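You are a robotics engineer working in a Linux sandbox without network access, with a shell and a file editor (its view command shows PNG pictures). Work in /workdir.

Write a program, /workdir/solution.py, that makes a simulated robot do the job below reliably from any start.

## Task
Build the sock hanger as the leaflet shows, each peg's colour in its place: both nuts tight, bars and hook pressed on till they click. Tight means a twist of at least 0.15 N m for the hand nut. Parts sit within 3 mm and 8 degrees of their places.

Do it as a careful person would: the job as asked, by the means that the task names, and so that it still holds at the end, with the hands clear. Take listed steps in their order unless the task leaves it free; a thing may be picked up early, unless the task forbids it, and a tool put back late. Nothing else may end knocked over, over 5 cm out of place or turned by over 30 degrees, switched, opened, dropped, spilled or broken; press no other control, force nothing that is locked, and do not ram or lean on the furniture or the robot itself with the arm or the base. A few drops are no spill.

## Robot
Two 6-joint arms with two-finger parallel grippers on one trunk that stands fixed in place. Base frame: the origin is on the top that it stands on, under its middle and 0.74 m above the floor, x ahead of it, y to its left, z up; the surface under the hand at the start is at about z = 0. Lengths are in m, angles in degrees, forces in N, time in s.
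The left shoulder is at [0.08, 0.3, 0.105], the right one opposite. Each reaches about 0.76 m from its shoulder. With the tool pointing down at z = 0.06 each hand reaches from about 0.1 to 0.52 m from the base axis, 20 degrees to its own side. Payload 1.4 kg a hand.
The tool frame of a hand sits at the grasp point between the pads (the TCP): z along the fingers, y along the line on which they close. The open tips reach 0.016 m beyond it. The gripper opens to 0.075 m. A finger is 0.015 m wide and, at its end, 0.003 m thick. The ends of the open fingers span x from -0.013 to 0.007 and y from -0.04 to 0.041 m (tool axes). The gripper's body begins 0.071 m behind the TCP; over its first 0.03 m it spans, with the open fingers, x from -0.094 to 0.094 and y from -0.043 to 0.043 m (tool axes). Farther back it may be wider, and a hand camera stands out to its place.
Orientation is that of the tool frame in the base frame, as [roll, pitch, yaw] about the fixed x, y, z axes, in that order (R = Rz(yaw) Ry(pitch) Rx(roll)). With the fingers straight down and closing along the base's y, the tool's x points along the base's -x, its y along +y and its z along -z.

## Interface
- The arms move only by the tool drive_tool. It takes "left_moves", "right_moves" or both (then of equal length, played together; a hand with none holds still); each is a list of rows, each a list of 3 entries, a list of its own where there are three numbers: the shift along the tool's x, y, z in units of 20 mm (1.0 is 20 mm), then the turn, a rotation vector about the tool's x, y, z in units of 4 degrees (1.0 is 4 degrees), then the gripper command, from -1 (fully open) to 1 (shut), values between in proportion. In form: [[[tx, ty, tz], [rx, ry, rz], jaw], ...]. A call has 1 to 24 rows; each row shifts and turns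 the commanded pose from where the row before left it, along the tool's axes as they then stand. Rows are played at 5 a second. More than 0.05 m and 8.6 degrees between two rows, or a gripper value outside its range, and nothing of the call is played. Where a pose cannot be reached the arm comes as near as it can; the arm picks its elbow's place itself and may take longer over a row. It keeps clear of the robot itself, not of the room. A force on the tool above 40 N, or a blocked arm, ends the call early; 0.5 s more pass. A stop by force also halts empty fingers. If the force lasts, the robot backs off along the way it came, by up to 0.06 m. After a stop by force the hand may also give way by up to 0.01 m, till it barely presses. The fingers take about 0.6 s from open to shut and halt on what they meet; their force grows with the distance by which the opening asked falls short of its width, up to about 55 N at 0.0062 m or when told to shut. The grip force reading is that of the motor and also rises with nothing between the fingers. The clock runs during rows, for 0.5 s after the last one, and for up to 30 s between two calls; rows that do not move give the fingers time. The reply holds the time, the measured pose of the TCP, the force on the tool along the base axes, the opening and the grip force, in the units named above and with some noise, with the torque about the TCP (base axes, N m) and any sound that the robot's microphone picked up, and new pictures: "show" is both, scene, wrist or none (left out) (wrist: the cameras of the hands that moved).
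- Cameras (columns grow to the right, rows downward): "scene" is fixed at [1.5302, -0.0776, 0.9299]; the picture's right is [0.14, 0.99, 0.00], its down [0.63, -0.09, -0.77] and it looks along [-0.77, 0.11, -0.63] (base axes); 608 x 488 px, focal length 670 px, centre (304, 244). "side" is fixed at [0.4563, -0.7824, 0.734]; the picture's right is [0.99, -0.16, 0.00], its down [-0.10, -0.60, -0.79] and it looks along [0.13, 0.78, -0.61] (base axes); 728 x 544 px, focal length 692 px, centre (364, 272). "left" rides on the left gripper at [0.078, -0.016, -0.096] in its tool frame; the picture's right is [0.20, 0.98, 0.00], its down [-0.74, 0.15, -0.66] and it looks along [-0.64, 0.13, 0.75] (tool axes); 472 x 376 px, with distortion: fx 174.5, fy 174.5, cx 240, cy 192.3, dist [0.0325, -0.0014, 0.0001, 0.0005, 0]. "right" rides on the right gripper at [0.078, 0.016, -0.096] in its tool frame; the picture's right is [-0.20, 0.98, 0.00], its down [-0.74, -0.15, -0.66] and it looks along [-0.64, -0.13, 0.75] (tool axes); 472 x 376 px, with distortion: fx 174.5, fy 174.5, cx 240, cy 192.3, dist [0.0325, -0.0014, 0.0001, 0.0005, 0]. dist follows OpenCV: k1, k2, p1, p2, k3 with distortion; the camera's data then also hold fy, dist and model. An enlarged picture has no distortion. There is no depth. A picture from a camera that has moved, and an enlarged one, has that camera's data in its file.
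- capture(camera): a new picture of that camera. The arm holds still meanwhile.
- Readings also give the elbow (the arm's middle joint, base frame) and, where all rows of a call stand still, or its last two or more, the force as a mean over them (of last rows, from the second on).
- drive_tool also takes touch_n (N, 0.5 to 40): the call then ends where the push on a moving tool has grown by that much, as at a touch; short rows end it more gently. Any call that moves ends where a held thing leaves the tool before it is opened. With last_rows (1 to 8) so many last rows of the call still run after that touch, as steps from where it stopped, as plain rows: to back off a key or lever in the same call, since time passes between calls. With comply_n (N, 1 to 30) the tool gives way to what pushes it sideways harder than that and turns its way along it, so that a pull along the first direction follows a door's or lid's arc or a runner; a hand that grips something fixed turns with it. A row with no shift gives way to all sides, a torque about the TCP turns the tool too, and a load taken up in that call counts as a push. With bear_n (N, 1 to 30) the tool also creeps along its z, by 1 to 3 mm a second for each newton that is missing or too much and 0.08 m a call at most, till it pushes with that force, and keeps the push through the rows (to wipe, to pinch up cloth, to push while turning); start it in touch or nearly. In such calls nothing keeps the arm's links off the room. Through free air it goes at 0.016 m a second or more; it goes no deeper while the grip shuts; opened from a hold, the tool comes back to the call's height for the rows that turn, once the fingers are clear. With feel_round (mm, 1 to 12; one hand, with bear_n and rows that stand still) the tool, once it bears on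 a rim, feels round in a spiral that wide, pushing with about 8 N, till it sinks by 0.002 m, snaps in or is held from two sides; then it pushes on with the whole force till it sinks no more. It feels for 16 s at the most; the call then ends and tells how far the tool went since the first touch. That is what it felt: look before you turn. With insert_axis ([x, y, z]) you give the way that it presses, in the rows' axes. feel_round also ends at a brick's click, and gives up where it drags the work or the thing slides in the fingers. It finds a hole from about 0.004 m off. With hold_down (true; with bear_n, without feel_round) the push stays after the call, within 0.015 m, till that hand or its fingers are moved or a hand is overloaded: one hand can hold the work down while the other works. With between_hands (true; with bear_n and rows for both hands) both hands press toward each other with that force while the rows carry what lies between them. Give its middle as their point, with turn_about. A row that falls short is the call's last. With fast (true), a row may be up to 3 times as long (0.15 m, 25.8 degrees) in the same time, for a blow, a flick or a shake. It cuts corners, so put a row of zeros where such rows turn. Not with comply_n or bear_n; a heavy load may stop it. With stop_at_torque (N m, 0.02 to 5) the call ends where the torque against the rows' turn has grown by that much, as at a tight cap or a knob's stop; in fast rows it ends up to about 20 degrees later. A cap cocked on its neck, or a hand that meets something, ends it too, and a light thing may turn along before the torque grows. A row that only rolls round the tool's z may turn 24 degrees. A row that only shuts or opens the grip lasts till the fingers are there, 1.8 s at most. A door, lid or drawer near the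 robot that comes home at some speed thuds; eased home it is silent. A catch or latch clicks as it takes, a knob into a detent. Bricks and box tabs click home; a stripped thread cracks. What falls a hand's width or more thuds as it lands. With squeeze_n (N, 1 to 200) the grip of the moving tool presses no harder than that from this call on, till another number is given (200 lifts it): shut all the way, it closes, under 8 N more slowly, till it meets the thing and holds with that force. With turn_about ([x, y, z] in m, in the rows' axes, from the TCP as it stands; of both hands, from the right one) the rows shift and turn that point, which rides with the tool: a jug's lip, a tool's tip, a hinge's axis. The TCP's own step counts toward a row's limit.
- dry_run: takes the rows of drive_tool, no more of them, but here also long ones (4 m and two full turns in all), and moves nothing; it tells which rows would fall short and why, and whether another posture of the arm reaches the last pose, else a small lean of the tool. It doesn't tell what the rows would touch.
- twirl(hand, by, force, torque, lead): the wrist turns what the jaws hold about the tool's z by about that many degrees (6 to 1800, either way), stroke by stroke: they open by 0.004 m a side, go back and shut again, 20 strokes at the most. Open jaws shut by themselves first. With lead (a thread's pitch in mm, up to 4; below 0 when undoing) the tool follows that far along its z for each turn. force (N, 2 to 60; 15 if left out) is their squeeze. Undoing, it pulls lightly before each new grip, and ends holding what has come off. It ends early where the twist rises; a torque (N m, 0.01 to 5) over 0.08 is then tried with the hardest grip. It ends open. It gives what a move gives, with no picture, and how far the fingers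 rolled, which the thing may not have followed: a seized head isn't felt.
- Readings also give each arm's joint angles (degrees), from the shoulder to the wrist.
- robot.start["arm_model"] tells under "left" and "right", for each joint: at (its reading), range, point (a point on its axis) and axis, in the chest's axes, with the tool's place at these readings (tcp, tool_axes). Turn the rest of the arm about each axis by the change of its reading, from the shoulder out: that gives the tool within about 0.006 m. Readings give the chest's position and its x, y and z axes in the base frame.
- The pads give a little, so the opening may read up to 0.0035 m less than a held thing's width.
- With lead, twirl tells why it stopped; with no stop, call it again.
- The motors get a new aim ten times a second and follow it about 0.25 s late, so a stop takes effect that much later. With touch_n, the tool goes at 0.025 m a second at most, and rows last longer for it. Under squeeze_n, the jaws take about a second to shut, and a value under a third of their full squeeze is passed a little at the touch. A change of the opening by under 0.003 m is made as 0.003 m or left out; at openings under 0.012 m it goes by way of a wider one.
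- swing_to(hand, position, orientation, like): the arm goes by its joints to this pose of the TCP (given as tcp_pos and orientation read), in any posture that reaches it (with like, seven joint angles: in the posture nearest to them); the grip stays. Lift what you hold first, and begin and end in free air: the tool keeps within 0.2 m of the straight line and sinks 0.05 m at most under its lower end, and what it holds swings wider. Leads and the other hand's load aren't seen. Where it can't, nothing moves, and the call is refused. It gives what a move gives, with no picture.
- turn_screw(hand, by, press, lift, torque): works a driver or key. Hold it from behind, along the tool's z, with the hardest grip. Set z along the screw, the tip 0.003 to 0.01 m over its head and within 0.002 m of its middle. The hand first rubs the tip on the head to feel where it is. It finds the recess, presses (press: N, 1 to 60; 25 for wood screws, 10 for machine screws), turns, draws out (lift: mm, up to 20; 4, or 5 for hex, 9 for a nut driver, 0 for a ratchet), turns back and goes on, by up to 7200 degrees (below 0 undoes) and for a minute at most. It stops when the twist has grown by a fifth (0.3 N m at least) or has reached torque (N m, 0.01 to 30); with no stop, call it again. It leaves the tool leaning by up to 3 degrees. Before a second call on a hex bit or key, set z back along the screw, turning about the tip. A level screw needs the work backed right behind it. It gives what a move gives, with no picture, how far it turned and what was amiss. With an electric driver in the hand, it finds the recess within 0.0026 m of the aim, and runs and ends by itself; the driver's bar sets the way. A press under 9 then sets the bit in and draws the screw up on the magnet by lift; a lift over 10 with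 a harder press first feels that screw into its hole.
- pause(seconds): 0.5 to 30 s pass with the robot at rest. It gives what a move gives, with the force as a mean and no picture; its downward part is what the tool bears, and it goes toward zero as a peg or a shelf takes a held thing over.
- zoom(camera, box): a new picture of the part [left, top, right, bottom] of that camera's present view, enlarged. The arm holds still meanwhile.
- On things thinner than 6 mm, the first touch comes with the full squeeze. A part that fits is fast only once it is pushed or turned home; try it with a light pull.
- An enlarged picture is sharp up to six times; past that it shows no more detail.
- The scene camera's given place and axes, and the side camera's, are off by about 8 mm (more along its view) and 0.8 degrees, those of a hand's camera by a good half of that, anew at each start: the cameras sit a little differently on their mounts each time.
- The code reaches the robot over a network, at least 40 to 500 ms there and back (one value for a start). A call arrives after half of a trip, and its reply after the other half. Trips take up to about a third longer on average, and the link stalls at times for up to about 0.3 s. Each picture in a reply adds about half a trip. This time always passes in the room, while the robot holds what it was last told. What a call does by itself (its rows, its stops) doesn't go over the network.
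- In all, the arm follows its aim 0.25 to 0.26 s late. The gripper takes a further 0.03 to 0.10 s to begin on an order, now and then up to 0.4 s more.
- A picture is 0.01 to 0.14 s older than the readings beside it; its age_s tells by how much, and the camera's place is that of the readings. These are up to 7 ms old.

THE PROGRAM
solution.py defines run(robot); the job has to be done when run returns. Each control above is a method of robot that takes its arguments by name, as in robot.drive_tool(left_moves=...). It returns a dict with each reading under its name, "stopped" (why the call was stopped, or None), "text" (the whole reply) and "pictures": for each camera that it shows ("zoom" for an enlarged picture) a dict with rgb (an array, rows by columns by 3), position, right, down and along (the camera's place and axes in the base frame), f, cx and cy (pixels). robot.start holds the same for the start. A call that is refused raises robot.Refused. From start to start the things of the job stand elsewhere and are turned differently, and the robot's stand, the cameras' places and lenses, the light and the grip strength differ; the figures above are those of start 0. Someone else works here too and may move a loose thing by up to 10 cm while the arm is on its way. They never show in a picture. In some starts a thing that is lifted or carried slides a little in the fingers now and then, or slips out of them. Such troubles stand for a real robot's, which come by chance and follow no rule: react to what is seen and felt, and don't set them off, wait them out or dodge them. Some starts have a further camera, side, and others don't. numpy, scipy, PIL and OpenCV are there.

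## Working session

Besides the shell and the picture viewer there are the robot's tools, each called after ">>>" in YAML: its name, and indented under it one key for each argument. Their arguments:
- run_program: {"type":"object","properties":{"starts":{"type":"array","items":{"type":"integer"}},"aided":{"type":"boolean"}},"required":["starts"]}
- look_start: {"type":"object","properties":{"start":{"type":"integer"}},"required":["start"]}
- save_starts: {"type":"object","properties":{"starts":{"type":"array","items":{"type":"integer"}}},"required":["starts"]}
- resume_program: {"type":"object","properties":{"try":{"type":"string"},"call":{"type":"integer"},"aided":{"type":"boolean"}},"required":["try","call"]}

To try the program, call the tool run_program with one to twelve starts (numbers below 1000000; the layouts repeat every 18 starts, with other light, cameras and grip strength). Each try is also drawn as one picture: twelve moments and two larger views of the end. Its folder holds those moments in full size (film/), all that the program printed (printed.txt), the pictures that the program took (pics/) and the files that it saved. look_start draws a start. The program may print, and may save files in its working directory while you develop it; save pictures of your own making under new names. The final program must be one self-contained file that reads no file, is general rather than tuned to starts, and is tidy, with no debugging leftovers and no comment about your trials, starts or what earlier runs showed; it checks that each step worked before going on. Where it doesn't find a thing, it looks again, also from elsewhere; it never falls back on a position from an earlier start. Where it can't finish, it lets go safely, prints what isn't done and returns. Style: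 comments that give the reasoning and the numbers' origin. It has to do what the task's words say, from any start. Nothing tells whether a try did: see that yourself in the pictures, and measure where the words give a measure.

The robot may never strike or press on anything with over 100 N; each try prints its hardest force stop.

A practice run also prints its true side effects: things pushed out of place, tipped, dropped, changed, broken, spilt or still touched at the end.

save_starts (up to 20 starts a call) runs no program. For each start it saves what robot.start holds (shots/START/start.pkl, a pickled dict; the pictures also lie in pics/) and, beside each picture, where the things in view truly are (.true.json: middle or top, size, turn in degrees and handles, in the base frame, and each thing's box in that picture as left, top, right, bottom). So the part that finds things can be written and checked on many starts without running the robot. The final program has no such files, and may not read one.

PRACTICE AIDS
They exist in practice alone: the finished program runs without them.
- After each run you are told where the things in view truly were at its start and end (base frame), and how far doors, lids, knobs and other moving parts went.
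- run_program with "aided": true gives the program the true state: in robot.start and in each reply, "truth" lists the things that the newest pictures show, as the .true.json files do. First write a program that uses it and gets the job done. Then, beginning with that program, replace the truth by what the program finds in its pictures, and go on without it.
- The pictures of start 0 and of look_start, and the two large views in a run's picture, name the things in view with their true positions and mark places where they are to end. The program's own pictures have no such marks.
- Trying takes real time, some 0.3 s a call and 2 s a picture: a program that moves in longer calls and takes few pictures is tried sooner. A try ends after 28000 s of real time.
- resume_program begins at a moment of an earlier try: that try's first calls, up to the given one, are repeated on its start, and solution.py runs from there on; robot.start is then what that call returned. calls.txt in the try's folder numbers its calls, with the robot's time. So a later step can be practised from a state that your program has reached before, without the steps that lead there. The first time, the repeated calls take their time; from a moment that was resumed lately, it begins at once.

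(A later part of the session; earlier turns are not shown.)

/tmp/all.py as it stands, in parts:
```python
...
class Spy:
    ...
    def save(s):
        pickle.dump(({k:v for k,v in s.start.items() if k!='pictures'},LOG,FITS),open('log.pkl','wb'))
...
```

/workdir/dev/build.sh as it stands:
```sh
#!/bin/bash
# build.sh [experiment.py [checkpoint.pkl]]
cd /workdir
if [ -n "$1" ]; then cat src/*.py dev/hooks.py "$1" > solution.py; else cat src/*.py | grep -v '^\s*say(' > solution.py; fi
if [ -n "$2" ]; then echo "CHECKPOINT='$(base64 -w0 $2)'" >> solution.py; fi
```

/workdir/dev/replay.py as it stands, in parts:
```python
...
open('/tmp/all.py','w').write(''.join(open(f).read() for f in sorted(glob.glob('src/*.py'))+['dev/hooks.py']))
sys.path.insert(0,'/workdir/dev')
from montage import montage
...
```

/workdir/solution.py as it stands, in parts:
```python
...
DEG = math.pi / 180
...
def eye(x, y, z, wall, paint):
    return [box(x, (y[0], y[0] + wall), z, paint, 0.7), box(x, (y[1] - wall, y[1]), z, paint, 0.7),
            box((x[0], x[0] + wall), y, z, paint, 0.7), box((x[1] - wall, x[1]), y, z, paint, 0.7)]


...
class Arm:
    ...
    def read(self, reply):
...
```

```bash
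cd /workdir; sed -n 1340p solution.py; cat src/70_cell.py
```

```text
        arches = [np.array([start, *ends - np.outer(np.minimum(back * DEG, most), np.eye(6)[1]), goal]) for back in (0, 6, 12, 22)]


# ---------------------------------------------------------------- the workplace

def cube(middle, half):
    return np.asarray(middle) + np.array(list(np.ndindex(2, 2, 2))) * 2 * np.asarray(half) - half


def spaced(path, step):
    """The same path of joints in even steps."""
    done = np.r_[0, np.cumsum(np.linalg.norm(np.diff(path, axis=0) * (1, 1, 1, 0.6, 0.6, 0.4), axis=1) + 1e-9)]
    marks = np.linspace(0, done[-1], int(done[-1] / step) + 3)
    return np.transpose([np.interp(marks, done, column) for column in path.T])


def relaxed(path, faults):
    """Bends a path, like a taut string, away from where it has faults (Gauss-Newton)."""
    for turn in range(26):
        path = spaced(path, max(5 - 0.17 * turn, 2.2 - 0.02 * turn) * DEG)
        trials = path[1:-1, None] + 0.002 * np.eye(7, 6, -1)
        miss = faults(trials.reshape(-1, 6)).reshape(len(trials), 7, -1) + 4 * MM
        if turn > 15 and miss.max() < 2.5 * MM:
            break
        weight = (miss[:, :1] > 0) / np.sqrt(1 + np.sum(miss[:, :1] > 0, 2, keepdims=True))
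        rates = (miss[:, 1:] - miss[:, :1]) / 0.002 * weight
        bend = np.diff(np.eye(len(path)), 2, axis=0)
        tension = 0.002 * np.kron(bend.T @ bend + 0.01 * np.eye(len(path)), np.eye(6))[6:-6, 6:-6]
        pull = (rates @ (miss[:, :1] * weight).transpose(0, 2, 1)).ravel() + 0.002 * (bend.T @ bend @ path)[1:-1].ravel()
        step = np.linalg.solve(block_diag(*(rates @ rates.transpose(0, 2, 1))) + tension + 0.001 * np.eye(len(pull)), pull)
        path[1:-1] -= np.clip(step, -5 * DEG, 5 * DEG).reshape(-1, 6)
    return path


class Cell:
    """All that is known of the workplace, with the means to look at it and to move in it."""

    # Postures in which an arm is well out of the other one's way.
    HOME = {'left': np.array([-6, -25, 75, 76, 0, 0]) * DEG, 'right': np.array([-45, 20, 55, 80, 0, 0]) * DEG}

    def __init__(self, robot):
        self.robot, pictures = robot, robot.start['pictures']
        self.arms = [Arm(robot, side) for side in ('left', 'right')]
        self.fixed = [Camera(name, pictures[name], Frame(camera_pose(pictures[name]), spread((8, 8, 14), 0.8)))
                      for name in ('scene', 'side') if name in pictures]
        self.stand = [Frame(np.eye(4), shape=TRUNK_SHAPE, name='trunk')] + [arm.foot for arm in self.arms]
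        self.things, self.random = [], np.random.default_rng(0)
        self.missed = []  # things that are being looked for, and may yet be where they were

    def add(self, name, T, parent=ROOM):
        self.things.append(Frame(T, None, parent, SHAPES[name], name))
        return self.things[-1]

    def other(self, arm):
        return self.arms[arm is self.arms[0]]

    def kit(self):
        return [thing for thing in self.things if thing.name != 'leaflet']

    def scene(self):
        return self.things + self.stand + [body for arm in self.arms for body in arm.bodies()]

    # --- looking

    def snap(self, camera, points=None):
        """An enlarged picture of the region that holds these points (the whole view if left out)."""
        arm = next((arm for arm in self.arms if arm.camera is camera), None)
        if arm and crook(arm.q) < 40 * DEG:
            self.robot.pause(seconds=0.8)  # an outstretched arm quivers after a move
        box = [0, 0, *map(int, camera.size)] if points is None else camera.box_round(points)
        picture = self.robot.zoom(camera=camera.name, box=box)['pictures']['zoom']
        if arm:
            q = arm.kin.joints(camera_pose(picture) @ inv(arm.told_mount))
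            arm.set_joints(q if np.all(np.abs(q - arm.q) < 2 * DEG) else arm.q)
        return View(picture, camera.frame)

    def refit_tray(self):
        """The tray slides a little under side loads, and more if something catches on it."""
        region = apply(self.tray.T, cube((0, 0, 0.06), (0.3, 0.12, 0.06)))
        views = [self.snap(camera, region) for camera in self.fixed]
        for doubt, tries in ((4, 1), (15, 4), (40, 6)):
            self.tray.cov = standing(doubt, doubt / 4)
            fit = Fit(views, self.kit(), self.scene(), [self.tray]).solve(tries)
            say('tray', pose_step(fit.priors[0], self.tray.T) * MMD)
            if fit.agrees():
                return
            fit.undo()

    def fit(self, shots, free, bodies, attempts=4):
        """Takes pictures (each shot is a camera and a region), and fits the `free` frames to them, and with
        these the cameras and hands concerned. If the views don't bear that out, it waits till all is still
        and tries harder with new ones, then looks whether the tray has slid, then doubts the hands."""
        views = [self.snap(*shot) for shot in shots]
        eyes = [view.eye for view in views]
        arms = {arm: arm.cov for arm in self.arms if any(arm.hand in frame.chain() for frame in eyes + bodies)}
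        free = [arm.hand for arm in arms] + [camera.frame for camera in self.fixed if camera.frame in eyes] + free
        unsure = any(np.trace(arm.hand.cov[:3, :3]) > (8 * MM) ** 2 for arm in arms)
        for attempt in range(attempts if arms else 2):
            if attempt == 1:
                self.robot.pause(seconds=1.5)
                views = [self.snap(*shot) for shot in shots]
            if attempt == 2:
                self.refit_tray()
            if attempt == 3:
                views = views + [self.snap(arm.camera) for arm in arms if arm.camera.frame in eyes]
                for arm in arms:
                    arm.trust(arm.cov + arm.first_cov)
            fit = Fit(views, bodies, self.scene(), free).solve(5 if attempt or unsure else 1)
            if fit.agrees():
                return fit
            fit.undo()
        for arm, cov in arms.items():
            arm.trust(cov)
        return fit

    def keep(self, fit, body=None, least=0.4):
        """Undoes a fit that is not borne out or doesn't show the body. Else the hands and the fixed cameras
        are calibrated by it, though not beyond some tenths of a millimetre, as the shapes have their faults."""
        if not (fit.agrees() and fit.shows(body, least)):
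            fit.undo()
            return False
        for arm in self.arms:
            if arm.hand in fit.free:
                info = np.linalg.inv(fit.cov_of(arm.hand) + spread(0.25, 0.1)) + 0.02 * np.linalg.inv(arm.hand.cov)
                arm.learn_place(fit.priors[fit.free.index(arm.hand)], np.linalg.inv(info))
        for camera in self.fixed:
            if camera.frame in fit.free:
                camera.frame.cov = fit.cov_of(camera.frame) + spread((0.3, 0.3, 1), 0.02)
        return True

    def find_mount(self, arm):
        """The fingers, open and nearly shut, show where the camera truly sits on the hand."""
        tip = cube((-0.02, 0, -0.012), (0.032, 0.014, 0.034))
        for opening in (FULL_OPENING, 0.02):
            arm.set_jaws(opening)
            tips = np.concatenate([apply(finger.world(), tip) for finger in arm.fingers])
            fit = Fit([self.snap(arm.camera, tips)], arm.fingers, self.scene(), [arm.camera.frame]).solve()
            if fit.support()[0] < 0.4:
                fit.undo()
                return False
            arm.camera.frame.cov = fit.cov + spread(0.4, 0.1)
        return True

    # --- moving

    def gaps(self, arm, joints, opening, ignore=(), load=None, reach=0.03):
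        """The gap from each point of an arm and its load to all else, for a batch of true joints."""
        tools, links = arm.layout(joints)
        skin = arm.skin(opening)
        if load is not None:
            skin = np.r_[skin, apply(load.T, SKINS[load.name])]
        points = skin @ tools[:, :3, :3].transpose(0, 2, 1) + tools[:, None, :3, 3]
        shoulder, upper = links[:, :1], unit(links[:, 3:4] - links[:, :1])
        along = np.clip(np.sum((points - shoulder) * upper, 2, keepdims=True), 0, UPPER_ARM)
        own = np.linalg.norm(points - shoulder - along * upper, axis=2) - LINK_RADIUS - 8 * MM
        of_skin = np.minimum(np.minimum(points[..., 2], own), reach)
        of_links = np.full(links.shape[:2], reach + LINK_RADIUS)
        low, high = points.min(1), points.max(1)
        for body in self.scene() + self.missed:
            if body in ignore or body is arm.load or body in arm.bodies():
                continue
            T = body.world()
            corners = apply(T, cube(body.shape.middle, (body.shape.high - body.shape.low) / 2))
            near = np.nonzero(np.all((high > corners.min(0) - reach) & (low < corners.max(0) + reach), 1))[0]
            if len(near):
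                of_skin[near] = np.minimum(of_skin[near], body.shape.gap(apply(inv(T), points[near]), reach))
            if body.name == 'corners' or (body is not arm.foot and corners[:, 2].max() > 0.135):
                of_links = np.minimum(of_links, body.shape.gap(apply(inv(T), links), reach + LINK_RADIUS))
        if load is not None and load.shape.radius > 0.15:  # it moves with the arm, so it may come 1 cm nearer to it
            T = tools @ load.T
            to_load = load.shape.gap((links - T[:, None, :3, 3]) @ T[:, :3, :3], reach + LINK_RADIUS)
            of_links = np.minimum(of_links, to_load + 0.01)
        return np.c_[of_skin, of_links - LINK_RADIUS]

    def route(self, arm, goal, opening, room, lean=math.pi):
        """A path of true joints that keeps `room` from things (near its ends, what these have)
        and leans the hand by no more than `lean`; None if none is found."""
        start = arm.joints()
        ends = np.array([start, goal])
        had, tips = self.gaps(arm, ends, opening, load=arm.load, reach=room), arm.kin.tool(ends)
        least, play = np.minimum(had.min(0) - MM, 4 * MM), min(4 * DEG, *arm.kin.margin(ends))

        def faults(joints):
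            """By how much each demand is missed, in metres or, for angles, as an arc of 0.2 m."""
            tools = arm.kin.tool(joints)
            away = np.linalg.norm(tools[:, None, :3, 3] - tips[:, :3, 3], axis=2)
            need = np.minimum(room, (had.min(1) - 4 * MM + 0.12 * away).min(1))
            leaning = np.arccos(np.clip((tools[:, :3, :3] @ tips[0, 2, :3])[:, 2], -1, 1))
            return np.c_[np.maximum(need[:, None], least) - self.gaps(arm, joints, opening, load=arm.load, reach=room + 6 * MM),
                         0.2 * (leaning - lean), 0.2 * (play - 2 * DEG - arm.kin.margin(joints))]

        # Drawing the shoulder back raises the hand from any posture; but the wrist has to stay 4 cm off the axis
        # of the arm's swing, where rows can't steer it. Plain arches come first, then bent ones, which may miss
        # the demands by a little more each time.
        wrists = arm.kin.chain(ends)[1][:, -1] - arm.kin.base
        most = np.arctan2(np.hypot(*wrists[:, :2].T) - 0.04, wrists[:, 2])
        arches = [np.array([start, *ends - np.outer(np.minimum(back * DEG, most), np.eye(6)[1]), goal]) for back in (0, 6, 12, 22)]
        for k, arch in enumerate(arches + arches[::-1]):
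            path = spaced(arch if k < len(arches) else relaxed(arch, faults), 1.5 * DEG)
            allowed = max(MM, (k - 3) * max(1.2 * MM, 0.13 * had.min()))
            if all(faults(path[i::5]).max() < allowed for i in range(min(5, len(path)))):
                return path
        return None

    def draw_back(self, arm):
        """Draws a load out from under things, level and toward the wrist, if that way is free."""
        T = shift(*-0.06 * unit((arm.hand.T[:3, 2] + 0.3 * (arm.hand.T[:3, 3] - arm.kin.base)) * (1, 1, 0))) @ arm.hand.T
        path = arm.line(arm.hand.T, T)
        if arm.load is None or arm.kin.margin(path).min() <= 0 or self.gaps(arm, path[1:], arm.width, load=arm.load).min() <= MM:
            return False
        arm.slide(T, 0.4)
        return True

    def travel(self, arm, T, opening=None, pace=1.0, room=0.018, lean=math.pi):
        """Goes round things to a tool pose or a posture. The room allows for an arm that cuts corners."""
        goal = arm.joints(T) if np.ndim(T) == 2 else T
        if arm.kin.margin(goal) < -3 * DEG:
            raise Trouble(f'out of the {arm.side} arm\'s reach')
        for attempt in range(4):
            path = self.route(arm, goal, max(arm.width, opening or 0), room, lean)
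            if path is not None:
                break
            if attempt == 3 or not self.draw_back(arm):
                raise Trouble(f'no free way for the {arm.side} arm')
        if opening is not None:
            arm.jaw = 1 - 2 * opening / FULL_OPENING
        ahead = path
        for _ in range(3):
            stopped = arm.follow(ahead, pace)['stopped']
            if not stopped and (arm.aim is not None or np.abs(arm.joints() - goal).max() < 6 * DEG):
                return
            # A row can fall short, and a laden arm can trail so far that it counts as blocked.
            # If it meets no force, it goes on more slowly.
            at, pace = np.abs(path - arm.joints()).max(1).argmin(), 0.6 * pace
            if (stopped and 'blocked' not in stopped) or np.linalg.norm(arm.force) > 8:
                break
            ahead = np.r_[[arm.joints()], path[at:]]
        if arm.load is not None:  # it goes back the way it came, as there may be nothing under it here
            arm.follow(np.r_[[arm.joints()], path[at::-1]], pace)
        raise Trouble(f'the {arm.side} arm did not get there: {stopped or "a row fell short"}')

    def rest(self, arm):
        if np.abs(arm.joints() - self.HOME[arm.side]).max() > 3 * DEG:
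            self.travel(arm, self.HOME[arm.side])
```

```bash
cd /workdir; sed -n 1,300p src/75_finding.py
```

```text
# ---------------------------------------------------------------- finding things

def paint_distance(features, paint):
    """How unlike a paint each colour is, in standard deviations. Shade and sheen change the
    brightness and the saturation much, but the hue hardly at all."""
    nominal = PAINT_FEATURES[paint]
    vivid = np.linalg.norm(nominal[..., 1:], axis=-1)
    hue, off = unit(nominal[..., 1:]), features - nominal * (1, 0.8, 0.8)
    along = np.sum(off[..., 1:] * hue, -1)
    across = np.linalg.norm(off[..., 1:] - along[..., None] * hue, axis=-1)
    return np.sqrt((off[..., 0] / (0.11 + 0.28 * vivid)) ** 2 + (along / (0.05 + 0.18 * vivid)) ** 2 + (across / 0.05) ** 2)


class Clues:
    """A view at a third of its size, beside what the known things would look like in it."""

    def __init__(self, view, known=()):
        self.view, self.features = view, view.features(1.0)[1::3, 1::3]
        grid = np.stack(np.meshgrid(*(np.arange(1, size, 3) for size in view.size)), -1)
        self.rays = view.rays(grid.reshape(-1, 2))
        self.depth, self.paint = np.full(grid.shape[:2], np.inf), np.full(grid.shape[:2], -1)
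        self.explain(list(known) + view.shades)
        mat = self.paint == PAINTS.index('mat')
        if mat.mean() > 0.02:  # the mat is a neutral grey, so it shows the camera's colour cast
            cast = np.median(self.features[mat] - PAINT_FEATURES[self.paint[mat]], 0)
            self.features = self.features - cast * np.float32([0, 1, 1])

    def explain(self, bodies):
        depth, paint = (hit.reshape(self.depth.shape) for hit in first_hits(bodies, self.view.eye.world()[:3, 3], self.rays))
        self.paint, self.depth = np.where(depth < self.depth, paint, self.paint), np.minimum(depth, self.depth)

    def seek(self, paint):
        """Rates each pixel, from -1 to 1, for showing this paint rather than what is known to be there."""
        paint = PAINTS.index(paint)
        known = np.where(self.paint < 0, 2.5, np.minimum(paint_distance(self.features, self.paint), 3))
        for ground in ('mat', 'table'):  # these shine, so they are compared with themselves, as a whole and nearby
            mask = self.paint == PAINTS.index(ground)
            if mask.any():
                blur = self.view.f / 3 * 0.02 / np.median(self.depth[mask])
                near = cv2.GaussianBlur(np.dstack([self.features, mask]) * mask[..., None], (0, 0), blur)[mask]
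                usual = np.array(np.broadcast_arrays(np.median(self.features[mask], 0), near[:, :3] / near[:, 3:]))
                known[mask] = np.minimum(np.linalg.norm(self.features[mask] - usual, axis=2).min(0) / 0.07, 3)
        self.rating = np.clip(np.maximum(known, 1.2) - np.maximum(paint_distance(self.features, paint), 1.2), -0.4, 1)
        alike = cv2.dilate((self.paint == paint).astype(np.uint8), np.ones((3, 3))) > 0
        self.rating[alike] = np.minimum(self.rating[alike], 0)
        wide = cv2.GaussianBlur(self.rating, (0, 0), self.view.f / 3 * 0.025 / np.median(self.depth[self.paint >= 0]))
        self.rating -= np.clip(2 * wide - 0.3, 0, np.maximum(self.rating, 0))  # no part is as big as a table or an arm
        # Seen at a glance of under 20 degrees, the mat glares and things show only their shaded sides.
        self.rating *= np.clip(-5 * self.rays[:, 2] - 1.3, 0.1, 1).reshape(self.rating.shape).astype(np.float32)

    def rate(self, points):
        """The rating at each point, or 0 where it can't be seen."""
        local = apply(inv(self.view.eye.world()), points).astype(np.float32)
        at = np.floor((self.view.centre + 0.5 + self.view.f * local[..., :2] / np.maximum(local[..., 2:], 0.01)) / 3).astype(int)
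        inside = np.all((at >= 0) & (at < self.rating.shape[::-1]), -1)
        column, row = np.moveaxis(at * inside[..., None], -1, 0)
        return self.rating[row, column] * (inside & (np.linalg.norm(local, axis=-1) < self.depth[row, column] + 4 * MM))


def merits(clues, Ts, points, weights=1.0):
    """How well the views agree with a thing's points, for each of a batch of its poses."""
    out = []
    for batch in np.array_split(Ts, len(Ts) // 4000 + 1):
        placed = points @ batch[:, :3, :3].transpose(0, 2, 1) + batch[:, None, :3, 3]
        out.append(sum(clue.rate(placed) for clue in clues))
    return np.mean(np.concatenate(out) * weights, 1)


def likeness(clues, Ts, name):
    """The merits of poses of a part. Its lit side tells most: in the shade, grey is as dark as the mat."""
    points, normals = CORES[name]
    lit = np.clip(Ts[:, 2, :3] @ normals.T + 0.25, 0, 1)
    return merits(clues, Ts, points, lit / lit.mean(1, keepdims=True))


def apart(places, merit, distance, most):
    """Indices of the best places, no two of them close together."""
    picks, left = [], np.argsort(-merit)
    while len(left) and len(picks) < most:
        picks.append(left[0])
        left = left[np.linalg.norm(places[left] - places[left[0]], axis=1) > distance]
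    return picks


def core_points(shape, count=120):
    """Points just under the surface of a shape, and the way out from each."""
    points = np.random.default_rng(0).uniform(shape.low, shape.high, (40000, 3))
    points = points[np.abs(shape.gap(points) + 1.2 * MM) < 0.7 * MM][:count]
    return points, unit(shape.gap(points[:, None] + 2.5 * MM * np.eye(3)) - shape.gap(points[:, None] - 2.5 * MM * np.eye(3)))


def patch(x, y, counts):
    """Points (m) of a grid over a level oblong (mm), and points 15 mm outside its rim."""
    xs, ys = (np.linspace(low + 15, high - 15, count) for (low, high), count in zip((x, y), counts))
    inside = [(a, b, 0) for a in xs for b in ys]
    outside = [(a, b, 0) for a in xs for b in (y[0] - 15, y[1] + 15)] + [(a, b, 0) for a in (x[0] - 15, x[1] + 15) for b in ys]
    return np.array(inside + outside) * MM, np.r_[np.ones(len(inside)), -np.ones(len(outside))]


def bar_marks():
    """Patches on each long face of a bar, at the hub and at the eyes: the face's normal, nine points of the
    patch and then six on the shank beside it, and whether the patch is a hole."""
    for normal, y in itertools.product(turns(1, np.arange(4) * 90 * DEG)[:, :, 2], (-BAR_EYE, 0, BAR_EYE)):
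        flank, across = abs(normal[0]) > 0.5, np.cross(normal, (0, 1, 0))
        depth, shank = ((9.85 if y else 8.5), 6.45) if flank else (BEAM / 2, BEAM / 2)
        rows = [(depth, y + k * (4 if y else 2)) for k in (-1, 0, 1)]
        rows += [(shank, 0.72 * y + k * (3 if y else 16)) for k in (-1, 1)]
        points = [out * normal + (0, along, BEAM / 2) + k * across for out, along in rows for k in (-2, 0, 2)]
        yield normal, np.array(points) * MM, not flank and (y != 0 or normal[2] < 0)


BAR_MARKS = list(bar_marks())
PAGE = LEAFLET_BOARD @ pose(rot_z(math.pi) @ rot_x(90 * DEG))  # x to the reader's right, y up the page
SEATS = {'spine': [shift(z=SPINE_TOP * MM)],
         **dict.fromkeys(COLOURS, [shift(x * MM, k * RACK_PITCH * MM, RACK_TOP * MM) for x in RACK_ROWS for k in range(-2, 3)])}
# The leaflet's list of parts, with the plainest to see first.
KIT_LIST = ['spine'] + 4 * ['blue'] + 4 * ['yellow'] + 2 * ['red'] + 4 * ['bar'] + 2 * ['nut'] + ['hook', 'post']
RESTS = np.array([np.eye(3), rot_x(math.pi), rot_x(90 * DEG), rot_x(-90 * DEG), rot_y(90 * DEG), rot_y(-90 * DEG)])
NUT_RESTS = np.r_[RESTS[:2], turns(2, np.arange(0, 360, 30) * DEG) @ RESTS[2]]
NUT_HEAD = shift(z=14.5 * MM)  # its middle
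CELL = 3 * MM  # the grid over the tray and the table round it, on which loose parts are sought
CELLS = np.stack(np.meshgrid(np.arange(-0.5, 0.47, CELL), np.arange(-0.36, 0.19, CELL), [0.0], indexing='ij'), -1)[:, :, 0]
ON_MAT = np.all(np.abs(CELLS[..., :2]) < (0.37, 0.128), -1)
MAT_MIDST = (0.365, 0.122)  # half its size, less some 5 mm
UNKNOWN_SHAPE = Shape([box(about(0, 740), about(0, 255), (0, SPINE_TOP + STUD_HEIGHT), 'clear', lines='none')])
# The table's back corners are hardly in view and hold other things, such as a 9 cm tub. The arms keep above them.
CORNERS_SHAPE = Shape([box(x, (-700, -335), (0, 100), 'clear', lines='none') for x in ((-800, -470), (170, 600))])
# Postures with the hand off the tray and over the bare table, against which the black fingers show well.
ASIDE = {'left': [np.array([swing, -20, 95, 72, 0, 0]) * DEG for swing in (60, 40)],
         'right': [np.array([-40, -25, 75, pitch, yaw, 0]) * DEG for pitch, yaw in ((76, 0), (60, -15), (60, 15))]}
ACROSS = np.array([-8, -25, 70, 76, 32, 100]) * DEG  # the left hand then overlooks the space between the arms, from 0.4 m up
CORES = {name: core_points(SHAPES[name]) for name in KIT_LIST}
# The eyes (mm, on the spine) of the outer bars, the inner bars and the spine: the order of the leaflet's steps.
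EYES = [[(x, BAR_EYE), (x, -BAR_EYE), (-x, BAR_EYE), (-x, -BAR_EYE)] for x in TENONS[::-1]] + [[(SPINE_EYE, 0), (-SPINE_EYE, 0)]]
PLAN_MIDDLE, PLAN_SCALE = np.array([100.8, 44.6]), 0.364  # the leaflet's view from above, measured on its page (mm)
PART_PAINTS = {'spine': 'white', 'bar': 'teal', 'nut': 'orange', 'post': 'grey', 'hook': 'white', **{c: c for c in COLOURS}}


def spine_doubt(part=None):
    """The spine has little play in its cradle, but the weight of one peg rolls it by up to 6 degrees."""
    if part is not None and part.name in COLOURS:
        return spread((0.5, 0.7, 0.7), (2.5, 0.15, 0.1))
    return spread((0.5, 0.3, 0.4), (0.4, 0.15, 0.1))


class Finder(Cell):
    def named(self, name, parent):
        return [thing for thing in self.things if thing.name == name and thing.parent is parent]

    # --- looking

    def sight(self, camera, part):
        """How many points of a part's outline a fixed camera would show, enlarged."""
        width, height = 6 * camera.size
        picture = {'rgb': np.broadcast_to(0, (height, width, 3)), 'f': 6 * camera.f, 'cx': width / 2, 'cy': height / 2}
        return Outline(View(picture, camera.frame), part, self.scene(), 6).plain.sum()

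    def look(self, arm, region, free=(), witness=None, cameras=1, pressed=False, attempts=4):
        """Fits the hand and the free things to its camera's view of a region, and to the views of
        the fixed cameras that show most of the `witness`: the one lacks depth, the others detail."""
        fixed = [] if witness is None else sorted(self.fixed, key=lambda camera: -self.sight(camera, witness))[:cameras]
        steady = [] if pressed else self.kit()
        bodies = [thing for thing in self.things if thing in steady or set(thing.chain()) & set(free)]
        shots = [(camera, np.r_[region, apply(witness.world(), witness.shape.corners)]) for camera in fixed]
        return self.fit([(arm.camera, region)] + shots, list(free), bodies, attempts)

    def lookout(self, arm, point, earlier=()):
        """A pose of the hand, well clear of things, from which its camera sees a point past the
        fingers; if it can be, from another side than from the `earlier` places."""
        outward = math.atan2(*(point - arm.kin.base)[1::-1])
        best, others = (-math.inf, None), [body for body in self.scene() if body not in arm.bodies()]
        for turn, tilt, distance in itertools.product((0, -30, 30, -60, 60), (0, 15, 30, 45, 60), (0.25, 0.33, 0.42, 0.55)):
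            rot = pointing(outward + turn * DEG, tilt * DEG)
            sight = rot @ rot_y(-17 * DEG)[:, 2]  # the middle of what the hand leaves free of the picture
            place = point - distance * sight
            T = pose(rot, place - rot @ arm.camera.frame.T[:3, 3])
            joints = arm.joints(T)[None]
            if arm.kin.margin(joints) < 8 * DEG:
                continue
            hidden = first_hits(others, place, unit(cube(point, 0.015) - place))[0] < distance - 0.04
            again = sum(max(0, sight @ unit(point - other)) ** 12 for other in earlier)
            merit = -8 * distance - abs(turn) / 100 - 4 * hidden.mean() - 4 * again
            if merit > best[0] and self.gaps(arm, joints, 0.03, self.other(arm).bodies(), reach=0.04).min() > 0.035:
                best = (merit, T)
        return best

    # --- the tray and the leaflet

    def standing_places(self, clues, face, size, counts, most):
        """The likeliest poses of a big thing that stands on the table within the arms' reach and
        turns an oblong face to the camera."""
        points, weights = patch(*size, counts)
        points, clues = apply(face, points), [clues]
        grid = np.meshgrid(np.arange(0.1, 0.8, 0.03), np.arange(-0.6, 0.7, 0.03), np.arange(0, 360, 8) * DEG)
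        x, y, yaw = np.reshape(grid, (3, -1))
        Ts = poses(turns(2, yaw), np.c_[x, y, 0 * x])
        Ts = Ts[np.sum((Ts @ face)[:, :3, 2] * unit(clues[0].view.eye.world()[:3, 3] - Ts[:, :3, 3]), 1) > 0.15]
        for size in (1, 0.6, 0.3):
            best = Ts[np.argsort(-merits(clues, Ts, points, weights))[:300]]
            jitter = self.random.standard_normal((15, 300, 3)) * size
            Ts = (best @ poses(turns(2, jitter[..., 2] * 3 * DEG), jitter * (0.012, 0.012, 0))).reshape(-1, 4, 4)
        ends = np.c_[Ts[:, :2, 3], 0.2 * Ts[:, :2, 0]]
        return Ts[apart(ends, merits(clues, Ts, points, weights), 0.02, most)]

    def find_tray(self, camera):
        """The mat is a dark oblong on the light table; the holders on it tell its ends apart."""
        clues = Clues(self.snap(camera))
        clues.rating = np.clip((np.percentile(clues.features[..., 0], 85) - 0.22 - clues.features[..., 0]) / 0.1, -1, 1)
        tray, told, best = Frame(np.eye(4), standing(10, 1.5), None, SHAPES['tray'], 'tray'), camera.frame.T, (0.45, None)
        for T in self.standing_places(clues, np.eye(4), (about(0, 740), about(0, 255)), (10, 4), 2):
            for turn in (0, math.pi):
                tray.T = T @ pose(rot_z(turn))
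                support = Fit([clues.view], [tray], self.scene() + [tray], [camera.frame, tray]).solve().support()[0]
                best = best_of([best, (support, tray.T, camera.frame.T)])
                camera.frame.T = told
        say('tray', camera.name, best[0])
        return None if best[1] is None else best[1:]

    def find_leaflet(self, cameras, least, guesses=()):
        """The page is light and has print all over it. From behind, it is found only near one of the guesses."""
        clues = [Clues(self.snap(camera), self.stand) for camera in cameras]
        for clue in clues:
            light = clue.view.features(0.6)[..., 0]
            paper, bright = cv2.morphologyEx(light, cv2.MORPH_CLOSE, np.ones((7, 7))), np.percentile(light, 85)
            near = clue.view.f * 0.02 / np.linalg.norm(clue.view.eye.world()[:3, 3] - self.tray.T[:3, 3])
            ink = cv2.GaussianBlur(((paper - light > 0.06) & (paper > bright - 0.15)).astype(np.float32), (0, 0), near)
            clue.rating = np.clip(np.minimum((paper - bright + 0.2) / 0.08, ink / 0.04 - 1), -1, 1)[1::3, 1::3]
        leaflet, best = Frame(np.eye(4), standing(15, 4), None, SHAPES['leaflet'], 'leaflet'), (least, None)
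        pages = [self.standing_places(clue, PAGE, (about(0, LEAFLET_WIDTH), (0, LEAFLET_SLOPE)), (7, 5), 10) for clue in clues]
        for leaflet.T in itertools.chain(guesses, *pages):
            support, count = Fit([clue.view for clue in clues], [leaflet], self.scene() + [leaflet], [leaflet]).solve().support()
            best = best_of([best, (support * min(1, count / 100), leaflet.T)])
        say('leaflet', best[0])
        if best[1] is not None:
            self.leaflet = self.add('leaflet', best[1])
        return best[1] is not None

    def look_across(self):
        """Takes the left hand to a place from where it sees the leaflet's page; the tray calibrates it there."""
        left = self.arms[0]
        self.travel(left, ACROSS, 0.02)
        self.keep(self.fit([(left.camera, None)], [], self.kit()))
        return [left.camera] + self.fixed

    def pin_to_robot(self):
        """The fixed cameras' places are told to some 2 cm. The arms' feet, whose places are
        exact, show by how much they, and with them the tray, have to be shifted."""
        robot = Frame(shift(*self.tray.T[:2, 3]), standing(20, 0.8))
        feet = [Frame(inv(robot.T) @ arm.foot.T, None, robot, FOOT_SHAPE) for arm in self.arms]
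        scene = self.things + feet + [body for arm in self.arms for body in arm.bodies()]
        for camera in self.fixed:
            view = self.snap(camera, cube(self.arms[0].foot.T[:3, 3] * (1, 1, 0), (0.09, 0.15, 0.02)))
            fit = Fit([view], feet, scene, [robot]).solve(24)
            say('pin', *fit.support(), fit.strayed() * MMD)
            support, count = fit.support()
            if support > 0.68 and count >= 20:  # a foot shows some 0.9 of its outline; slid along itself, it still finds 0.6
                break
            fit.undo()
        for frame in self.things + [camera.frame for camera in self.fixed]:
            frame.T = fit.priors[0] @ inv(robot.T) @ frame.T

    def read_colours(self, camera):
        """The pegs' colours for each group of eyes, from the leaflet's view from above."""
        spots = [apply(self.leaflet.T @ PAGE, [(np.array(eye) * PLAN_SCALE + PLAN_MIDDLE + (dx, dy)).tolist() + [0]
                                               for eye in eyes for dx in (-1, 1) for dy in (-2, 2)] * np.full(3, MM))
                 for eyes in EYES]
        view = self.snap(camera, np.concatenate([cube(spot, 0.02) for spot in np.concatenate(spots)]))
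        seen = [view.colours(points, 0.8) for points in spots]
        unlike = {order: [np.median(paint_distance(features, PAINTS.index(paint))) for features, paint in zip(seen, order)]
                  for order in itertools.permutations(COLOURS)}
        best, second = sorted(unlike, key=lambda order: sum(unlike[order]))[:2]
        say('colours', best, np.array(unlike[best]), np.array(unlike[second]))
        return best if max(unlike[best]) < 3.5 and sum(unlike[second]) > sum(unlike[best]) + 3 else None

    # --- the parts

    def relief(self):
        """The height of what a part could lie on, over the cells of the tray's surroundings:
        once for all known things, and once without the high ones, under which a part can roll."""
        above = apply(self.tray.T, 100 * UP)
        rays = unit(apply(self.tray.T, CELLS.reshape(-1, 3)) - above)
        top = np.maximum(above[2] + rays[:, 2] * first_hits(self.things, above, rays)[0], 0).reshape(CELLS.shape[:2])
        return np.array([top, np.where(top > 0.04, MAT_TOP * MM, top)])

    def guesses(self, name, clues, area, rests):
        """Likely poses of a loose part in an area of the cells. Poses are drawn at random round the
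        spots where the views agree on its colour, let down on what lies there, and the fittest breed."""
        shape, relief, to_tray, out = SHAPES[name], self.relief(), inv(self.tray.T), []

        def dropped(Ts, layer):
            skin = apply(to_tray, SKINS[name] @ Ts[:, :3, :3].transpose(0, 2, 1) + Ts[:, None, :3, 3])
            cell = np.clip(np.rint((skin - CELLS[0, 0])[..., :2] / CELL).astype(int), 0, np.array(CELLS.shape[:2]) - 1)
            Ts[:, 2, 3] += np.max(relief[layer, cell[..., 0], cell[..., 1]] - skin[..., 2], 1) + shape.r.max()
            return Ts

        def drawn(seed, count):
            rot = turns(2, self.random.uniform(0, 2 * math.pi, count)) @ self.random.choice(rests, count)
            at_seed = np.einsum('nij,nj->ni', rot, self.random.choice(CORES[name][0], count))
```

```bash
cd /workdir; sed -n 300,546p src/75_finding.py
```

```text
            at_seed = np.einsum('nij,nj->ni', rot, self.random.choice(CORES[name][0], count))
            return dropped(poses(rot, spots[seed] - at_seed + self.random.normal(0, 3 * MM, (count, 3))), layers[seed])

        heights = np.arange(6 * MM, max(shape.high[2] - shape.low[2], 0.02), 0.01)
        some = area & np.all(np.indices(area.shape) % 2, 0)
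        spots = CELLS[some] + UP * (relief[:, None, some, None] + heights[:, None, None])
        layers, spots = np.repeat((0, 1), spots[0].size // 3), apply(self.tray.T, spots.reshape(-1, 3))
        merit = merits(clues, poses(np.eye(3), spots), cube(np.zeros(3), 3 * MM)[[0, 3, 5, 6]]) + 0.01 * layers
        seeds = apart(spots, merit, 0.02, 30)
        promise = np.array([likeness(clues, drawn(seed, 250), name).max() for seed in seeds])
        for seed in np.array(seeds)[apart(spots[seeds], promise, max(0.025, 0.5 * shape.radius), 5)]:
            Ts = drawn(seed, 1500)
            for size in 0.7 ** np.arange(6):
                best = Ts[np.argsort(-likeness(clues, Ts, name))[:40]]
                steps = self.random.normal(0, size * 4 * MM, (8, 40, 3))
                rot = turns(2, 2 * steps[..., 2] / shape.radius) @ best[:, :3, :3]
                young = poses(rot, best[:, :3, 3] + (best[:, :3, :3] - rot) @ shape.middle + steps)
                Ts = np.r_[best, dropped(young.reshape(-1, 4, 4), layers[seed])]
                if size > 0.6:
                    out += list(Ts[apart(Ts[:, :3, :3].reshape(-1, 9), likeness(clues, Ts, name), 1.5, 3)[1:]])
            out.append(Ts[np.argmax(likeness(clues, Ts, name))])
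        return np.reshape(out, (-1, 4, 4))

    def proof(self, part, clues):
        """Fits a part to the views' edges, and rates it by these and by its colour."""
        fit = Fit([clue.view for clue in clues], [part], self.things + self.stand + [part], [part]).solve()
        return fit.rating() + 0.3 * min(1.0, likeness(clues, part.T[None], part.name)[0])

    def likeliest(self, name, clues, near=np.zeros(3), reach=math.inf, enough=0.85, seats=(), fallen=True):
        """The rating and pose of the part of this kind that the views show best among what is not yet known.
        A true pose rates about 1 and a false one about 0.5. Of poses that fit about as well, the plainest
        wins: in a seat, upright, level, askew."""
        for clue in clues:
            clue.seek(PART_PAINTS[name])
        part, found = Frame(np.eye(4), spread(0.4, 0.5), None, SHAPES[name], name), [(0.0, None)]
        seats = np.array(list(seats) + [self.tray.T @ seat for seat in SEATS.get(name, ())])
        if len(seats):
            part.T = seat = seats[np.argmax(likeness(clues, seats, name))]
            rating = self.proof(part, clues)
            found.append((rating + 0.15 * (rating > 0.65), seat))
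        around = np.linalg.norm(apply(self.tray.T, CELLS)[..., :2] - near[:2], axis=2) < reach
        turn = 3 * MM / part.shape.radius / DEG
        for area, upright in itertools.product((around & ON_MAT, around & ~ON_MAT), (True, False)[:1 + fallen]):
            if area.sum() < 20 or best_of(found)[0] > enough:
                continue
            Ts, level = self.guesses(name, clues, area, RESTS[:1] if upright else RESTS[1:]), []
            for part.T in Ts[np.argsort(-likeness(clues, Ts, name))[:10]]:
                axes = block_diag(part.T[:3, :3], part.T[:3, :3])
                part.cov = axes.T @ standing(2.5, turn) @ axes
                level.append((self.proof(part, clues) + 0.06 + 0.06 * upright, part.T))
            found += level
            part.cov = spread(2.5, 1.5 * turn)
            for _, part.T in sorted(level, key=lambda entry: -entry[0])[:4 * (best_of(found)[0] < enough)]:
                found.append((self.proof(part, clues), part.T))
        say('locate', name, round(best_of(found)[0], 2), None if len(found) == 1 else pose_step(self.tray.world(), best_of(found)[1]) * MMD)
        return best_of(found)

    def hole_merit(self, bar, view):
        """How well a view bears out a bar's holes, which differ from the faces round them by 0.2 or more."""
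        merit, T, eye = 0.0, bar.world(), view.eye.world()[:3, 3]
        others = self.things + self.stand + view.shades
        for normal, points, holed in BAR_MARKS:
            sight, pixels = apply(T, points) - eye, view.pixels(apply(T, points))
            facing = -unit(sight[4]) @ T[:3, :3] @ normal
            inside = facing > 0.3 and np.all((pixels > 0) & (pixels < view.size))
            if inside and np.all(first_hits(others, eye, unit(sight))[0] > np.linalg.norm(sight, axis=1)):
                seen = view.colours(apply(T, points), 0.9)
                contrast = np.median(np.linalg.norm(seen[:9] - np.median(seen[9:], 0), axis=1))
                merit += facing * min(contrast / 0.11 - 1, 1) * (1 if holed else -1)
        return merit

    def tell_roll(self, bar, views):
        """A bar's outline is much the same on whichever face it lies; its eyes and its socket tell which is up."""
        first, middle, found = bar.T, shift(z=BEAM / 2 * MM), []
        for quarter in range(4):
            bar.T, bar.cov = first @ middle @ pose(rot_y(quarter * 90 * DEG)) @ inv(middle), spread(1.5, (0.7, 3, 0.7))
            edges = Fit(views, [bar], self.things + self.stand + [bar], [bar]).solve().rating()
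            merit = sum(self.hole_merit(bar, view) for view in views) + 6 * edges
            found.append((merit, bar.T) if quarter else (merit + 0.5 * (lean_of(first) < DEG), first))
        say('roll', np.array([merit for merit, _ in found]))
        bar.T = best_of(found)[1]

    def head_merit(self, nut, view):
        """The area in which a view bears out the orange of a nut's head, less that in which it doesn't, in faces of the head."""
        eye, grid = view.eye.world(), np.indices((31, 31, 1)).reshape(3, -1).T - (15, 15, 0)
        points = (nut.world() @ NUT_HEAD)[:3, 3] + grid * MM @ eye[:3, :3].T
        paint = first_hits(self.things + self.stand + view.shades + [nut], eye[:3, 3], unit(points - eye[:3, 3]))[1]
        orange = np.clip((view.colours(points, 0.9)[:, 1] - 0.35) / 0.15, -1, 1)  # grey things show 0.2 at most, the head 0.5
        return np.sum(orange * np.isin(paint, [PAINTS.index('orange'), PAINTS.index('hole')])) / (math.pi * 11 ** 2)

    def tell_stance(self, nut, views):
        """A nut's head looks round from any side, so each way in which it can rest is tried in its place."""
        head, found = nut.T @ NUT_HEAD, []
        for rot in [head[:3, :3], *NUT_RESTS]:
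            axes = block_diag(rot, rot)
            nut.T, nut.cov = pose(rot, head[:3, 3]) @ inv(NUT_HEAD), axes.T @ spread(2.5, (0.01, 0.01, 9)) @ axes
            edges = Fit(views, [nut], self.things + self.stand + [nut], [nut]).solve(2).rating()
            found.append((edges + 0.7 * np.mean([self.head_merit(nut, view) for view in views]) + 0.04 * bool(found), nut.T))
        say('stance', np.array([merit for merit, _ in found]))
        nut.T = best_of(found)[1]

    def locate(self, name, clues, least, **limits):
        """Adds a part of this kind to the known things, if the views show one well enough."""
        rating, T = self.likeliest(name, clues, **limits)
        if rating < least:
            return None
        part = self.add(name, inv(self.tray.T) @ T, self.tray)
        for clue in clues:
            clue.explain([part])
        return part

    def keepsake(self, view):
        """Clues from a view, which stay true when the arms move on."""
        view.eye = Frame(view.eye.world())
        view.shades = [Frame(body.world(), shape=body.shape) for arm in self.arms for body in arm.bodies()]
        return Clues(view, self.things + self.stand)

    def fixed_clues(self, regions, free=()):
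        """Views of some regions by each fixed camera, which the known things in them calibrate."""
        clues = []
        for camera in self.fixed:
            fit = self.fit([(camera, region) for region in regions], list(free), self.kit())
            self.keep(fit)
            clues += [self.keepsake(view) for view in fit.views]
        return clues

    def hand_clues(self, arms, point, size, earlier=()):
        """Takes a hand to where it overlooks a point; what it sees of known things also calibrates it."""
        places = [clue.view.eye.T[:3, 3] for clue in earlier]
        _, T, arm = best_of([(*self.lookout(arm, point, places), arm) for arm in arms])
        if T is None:
            return []
        try:
            self.rest(self.other(arm))
            self.travel(arm, T, 0.03)
        except Trouble as trouble:
            trouble.report()
            return []
        fit = self.fit([(arm.camera, None), (arm.camera, cube(point, (size, size, 0.04)))], [], self.kit())
        self.keep(fit)
        return [self.keepsake(fit.views[1])]

    def place_cameras(self):
        """Finds the tray, and brings the fixed cameras into one frame with it."""
        seen = {camera: self.find_tray(camera) for camera in self.fixed}
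        seen = {camera: result for camera, result in seen.items() if result}
        if seen:
            self.fixed = list(seen)
            self.tray = self.add('tray', seen[self.fixed[0]][0])
        for camera, (tray, eye) in seen.items():
            camera.frame.T, camera.frame.cov = self.tray.T @ inv(tray) @ eye, spread((3, 3, 8), 0.3)
        return bool(seen)

    def stand_aside(self, arm):
        arm.slide(shift(0, -0.01 * (arm.side == 'right'), 0.035) @ arm.hand.T)
        for posture in ASIDE[arm.side]:
            self.travel(arm, posture)
            if self.find_mount(arm):
                return
        raise Trouble(f'the {arm.side} camera does not show its fingers')

    def survey(self):
        """Finds everything, and calibrates the hand cameras and the left arm on the way."""
        left, right = self.arms
        for posture in (left.joints(shift(z=0.04) @ left.hand.T), self.HOME['left'], None):
            if self.place_cameras():
                break
            if posture is None:
                raise Trouble('the tray is not to be seen')
            self.travel(left, posture)
        seen = self.find_leaflet(self.fixed, 0.75)
        self.pin_to_robot()

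        # Till the parts are found, the arms keep out of the whole space that they could fill.
        self.stand.append(Frame(np.eye(4), None, self.tray, UNKNOWN_SHAPE))
        self.stand_aside(left)
        if not seen and not self.find_leaflet(self.fixed, 0.75):
            if not self.find_leaflet(self.look_across(), 0.55):
                raise Trouble('the leaflet is not to be seen')
            self.travel(left, ASIDE['left'][0])
        self.stand_aside(right)
        self.stand.insert(0, Frame(self.tray.T.copy(), shape=CORNERS_SHAPE, name='corners'))

        # Parts in the holders show well from afar; the others are sought from ever more sides. A nut looks
        # much the same standing or lying, so a part is taken to have fallen over only if nothing else fits.
        clues = self.fixed_clues([apply(self.tray.T, cube((x, 0, 0.05), (0.2, 0.14, 0.05))) for x in (-0.2, 0.2)])
        missing = [name for name in KIT_LIST if name not in SEATS or not self.locate(name, clues, 0.85, reach=0)]
        for least, spots in ((0.85, (-0.3, 0.05)), (0.85, (-0.33,)), (0.82, (-0.1, -0.3)), (0.78, (0.2, -0.33))):
            for x in spots if missing else ():
                clues += self.hand_clues([left], apply(self.tray.T, (x, 0, 0.04)), 0.13, clues)
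            missing = [name for name in missing if not self.locate(name, clues, least, fallen=least < 0.8)]
        self.stand.pop()
        if missing:
            raise Trouble('not found: ' + ', '.join(missing))
        self.spine = self.named('spine', self.tray)[0]

    def seek(self, part, seats):
        """Looks for a lost part in ever wider circles round where it last was."""
        clues, last = [], part.world()[:3, 3] * (1, 1, 0) + 0.05 * UP
        for least, size in ((0.85, 0.14), (0.75, 0.14), (0.7, 0.25), (0.62, 0.45)):
            limits = dict(near=last, reach=1.4 * size, enough=1.1)
            self.spine.cov = spine_doubt(part)
            clues += self.fixed_clues([cube(last, (size, size, 0.05))], [self.spine])
            rating, T = self.likeliest(part.name, clues, seats=[base.world() @ T for base, T in seats], **limits)
            spot = (apply(T, part.shape.middle), part.shape.radius + 0.04) if rating > 0.65 else (last, size)
            clues += self.hand_clues(self.arms, *spot, clues)
            rating, T = self.likeliest(part.name, clues, seats=[base.world() @ T for base, T in seats], **limits)
            if rating > least:
                part.T, part.parent = inv(self.tray.T) @ T, self.tray
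                mounted = any(np.allclose(T, base.world() @ seat) for base, seat in seats if base is self.spine)
                if part.name in ('bar', 'nut') and not mounted:
                    clues += [self.keepsake(self.snap(camera, apply(part.world(), part.shape.corners))) for camera in self.fixed]
                    (self.tell_roll if part.name == 'bar' else self.tell_stance)(part, [clue.view for clue in clues])
                skin = apply(part.T, SKINS[part.name])  # a fit can sink it into the ground, where no finger could follow
                ground = MAT_TOP * MM * np.all(np.abs(skin[:, :2]) < MAT_MIDST, 1)
                part.T[2, 3] += max(0.0, np.max(ground - skin[:, 2]))
                return True
        return False

    def strays(self, things, region):
        """Those of the things that the fixed cameras don't show where they are thought to be."""
        views, out = [self.snap(camera, region) for camera in self.fixed], []
        for thing in things:
            thing.cov = spread(1.5, 1.5)
            fit = Fit(views, [thing], self.scene(), [thing]).solve()
            fit.undo()
            out += [] if fit.shows(thing, 0.45) else [thing]
        say('strays', [thing.name for thing in out])
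        return out

    def refind(self, part, seats):
        """Finds a part that has slipped or been moved, which may be in one of the seats (a base and a pose
        on it each), and then any loose neighbour that is no longer where it was."""
        self.things.remove(part)
        self.refit_tray()
        loose = [thing for thing in self.things if thing.parent is self.tray and thing is not self.spine]
        strays = self.strays(loose, cube(part.world()[:3, 3] * (1, 1, 0.4), (0.16, 0.16, 0.05)))
        self.things = [thing for thing in self.things if thing not in strays]
        self.missed = [thing for thing in [part] + strays if thing.parent is not ROOM]
        found = self.seek(part, seats)
        self.things.append(part)
        for thing in strays:
            self.seek(thing, [(thing.parent, thing.T)])
            self.things.append(thing)
        self.missed = []
        if not found:
            raise Trouble(f'the {part} is not to be found')
```

```bash
cd /workdir; python3 - <<'E'
import sys
sys.path.insert(0,'/workdir/dev'); from ed import Ed
e=Ed('src/70_cell.py')
e.rep("""        arches = [np.array([start, *ends - np.outer(np.minimum(back * DEG, most), np.eye(6)[1]), goal]) for back in (0, 6, 12, 22)]
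""","""        arches = [np.array([start, *ends - np.outer(np.minimum(back * DEG, most), np.eye(6)[1]), goal])
                  for back in (0, 6, 12, 22)]
""")
e.save()
E
cp solution.py /tmp/before.py; dev/build.sh; python3 dev/lint.py; python3 - <<'E'
import ast
print('same program:', ast.dump(ast.parse(open('/tmp/before.py').read()))==ast.dump(ast.parse(open('/workdir/solution.py').read())))
E
grep -n "say(\|open(\|pickle\|truth\|MMD\|KIT\b" solution.py | head; md5sum solution.py; cp solution.py dev/final_062.py; rm -rf dev/src_062; cp -r src dev/src_062; df -h /workdir | tail -1
```

```text
unused local sweep tool
unused local sweep count
2929 lines
same program: True
90f001ff6b04ddf2954c0305c57da7e9  solution.py
/dev/vda        252G  8.5G   73G  11% /
```

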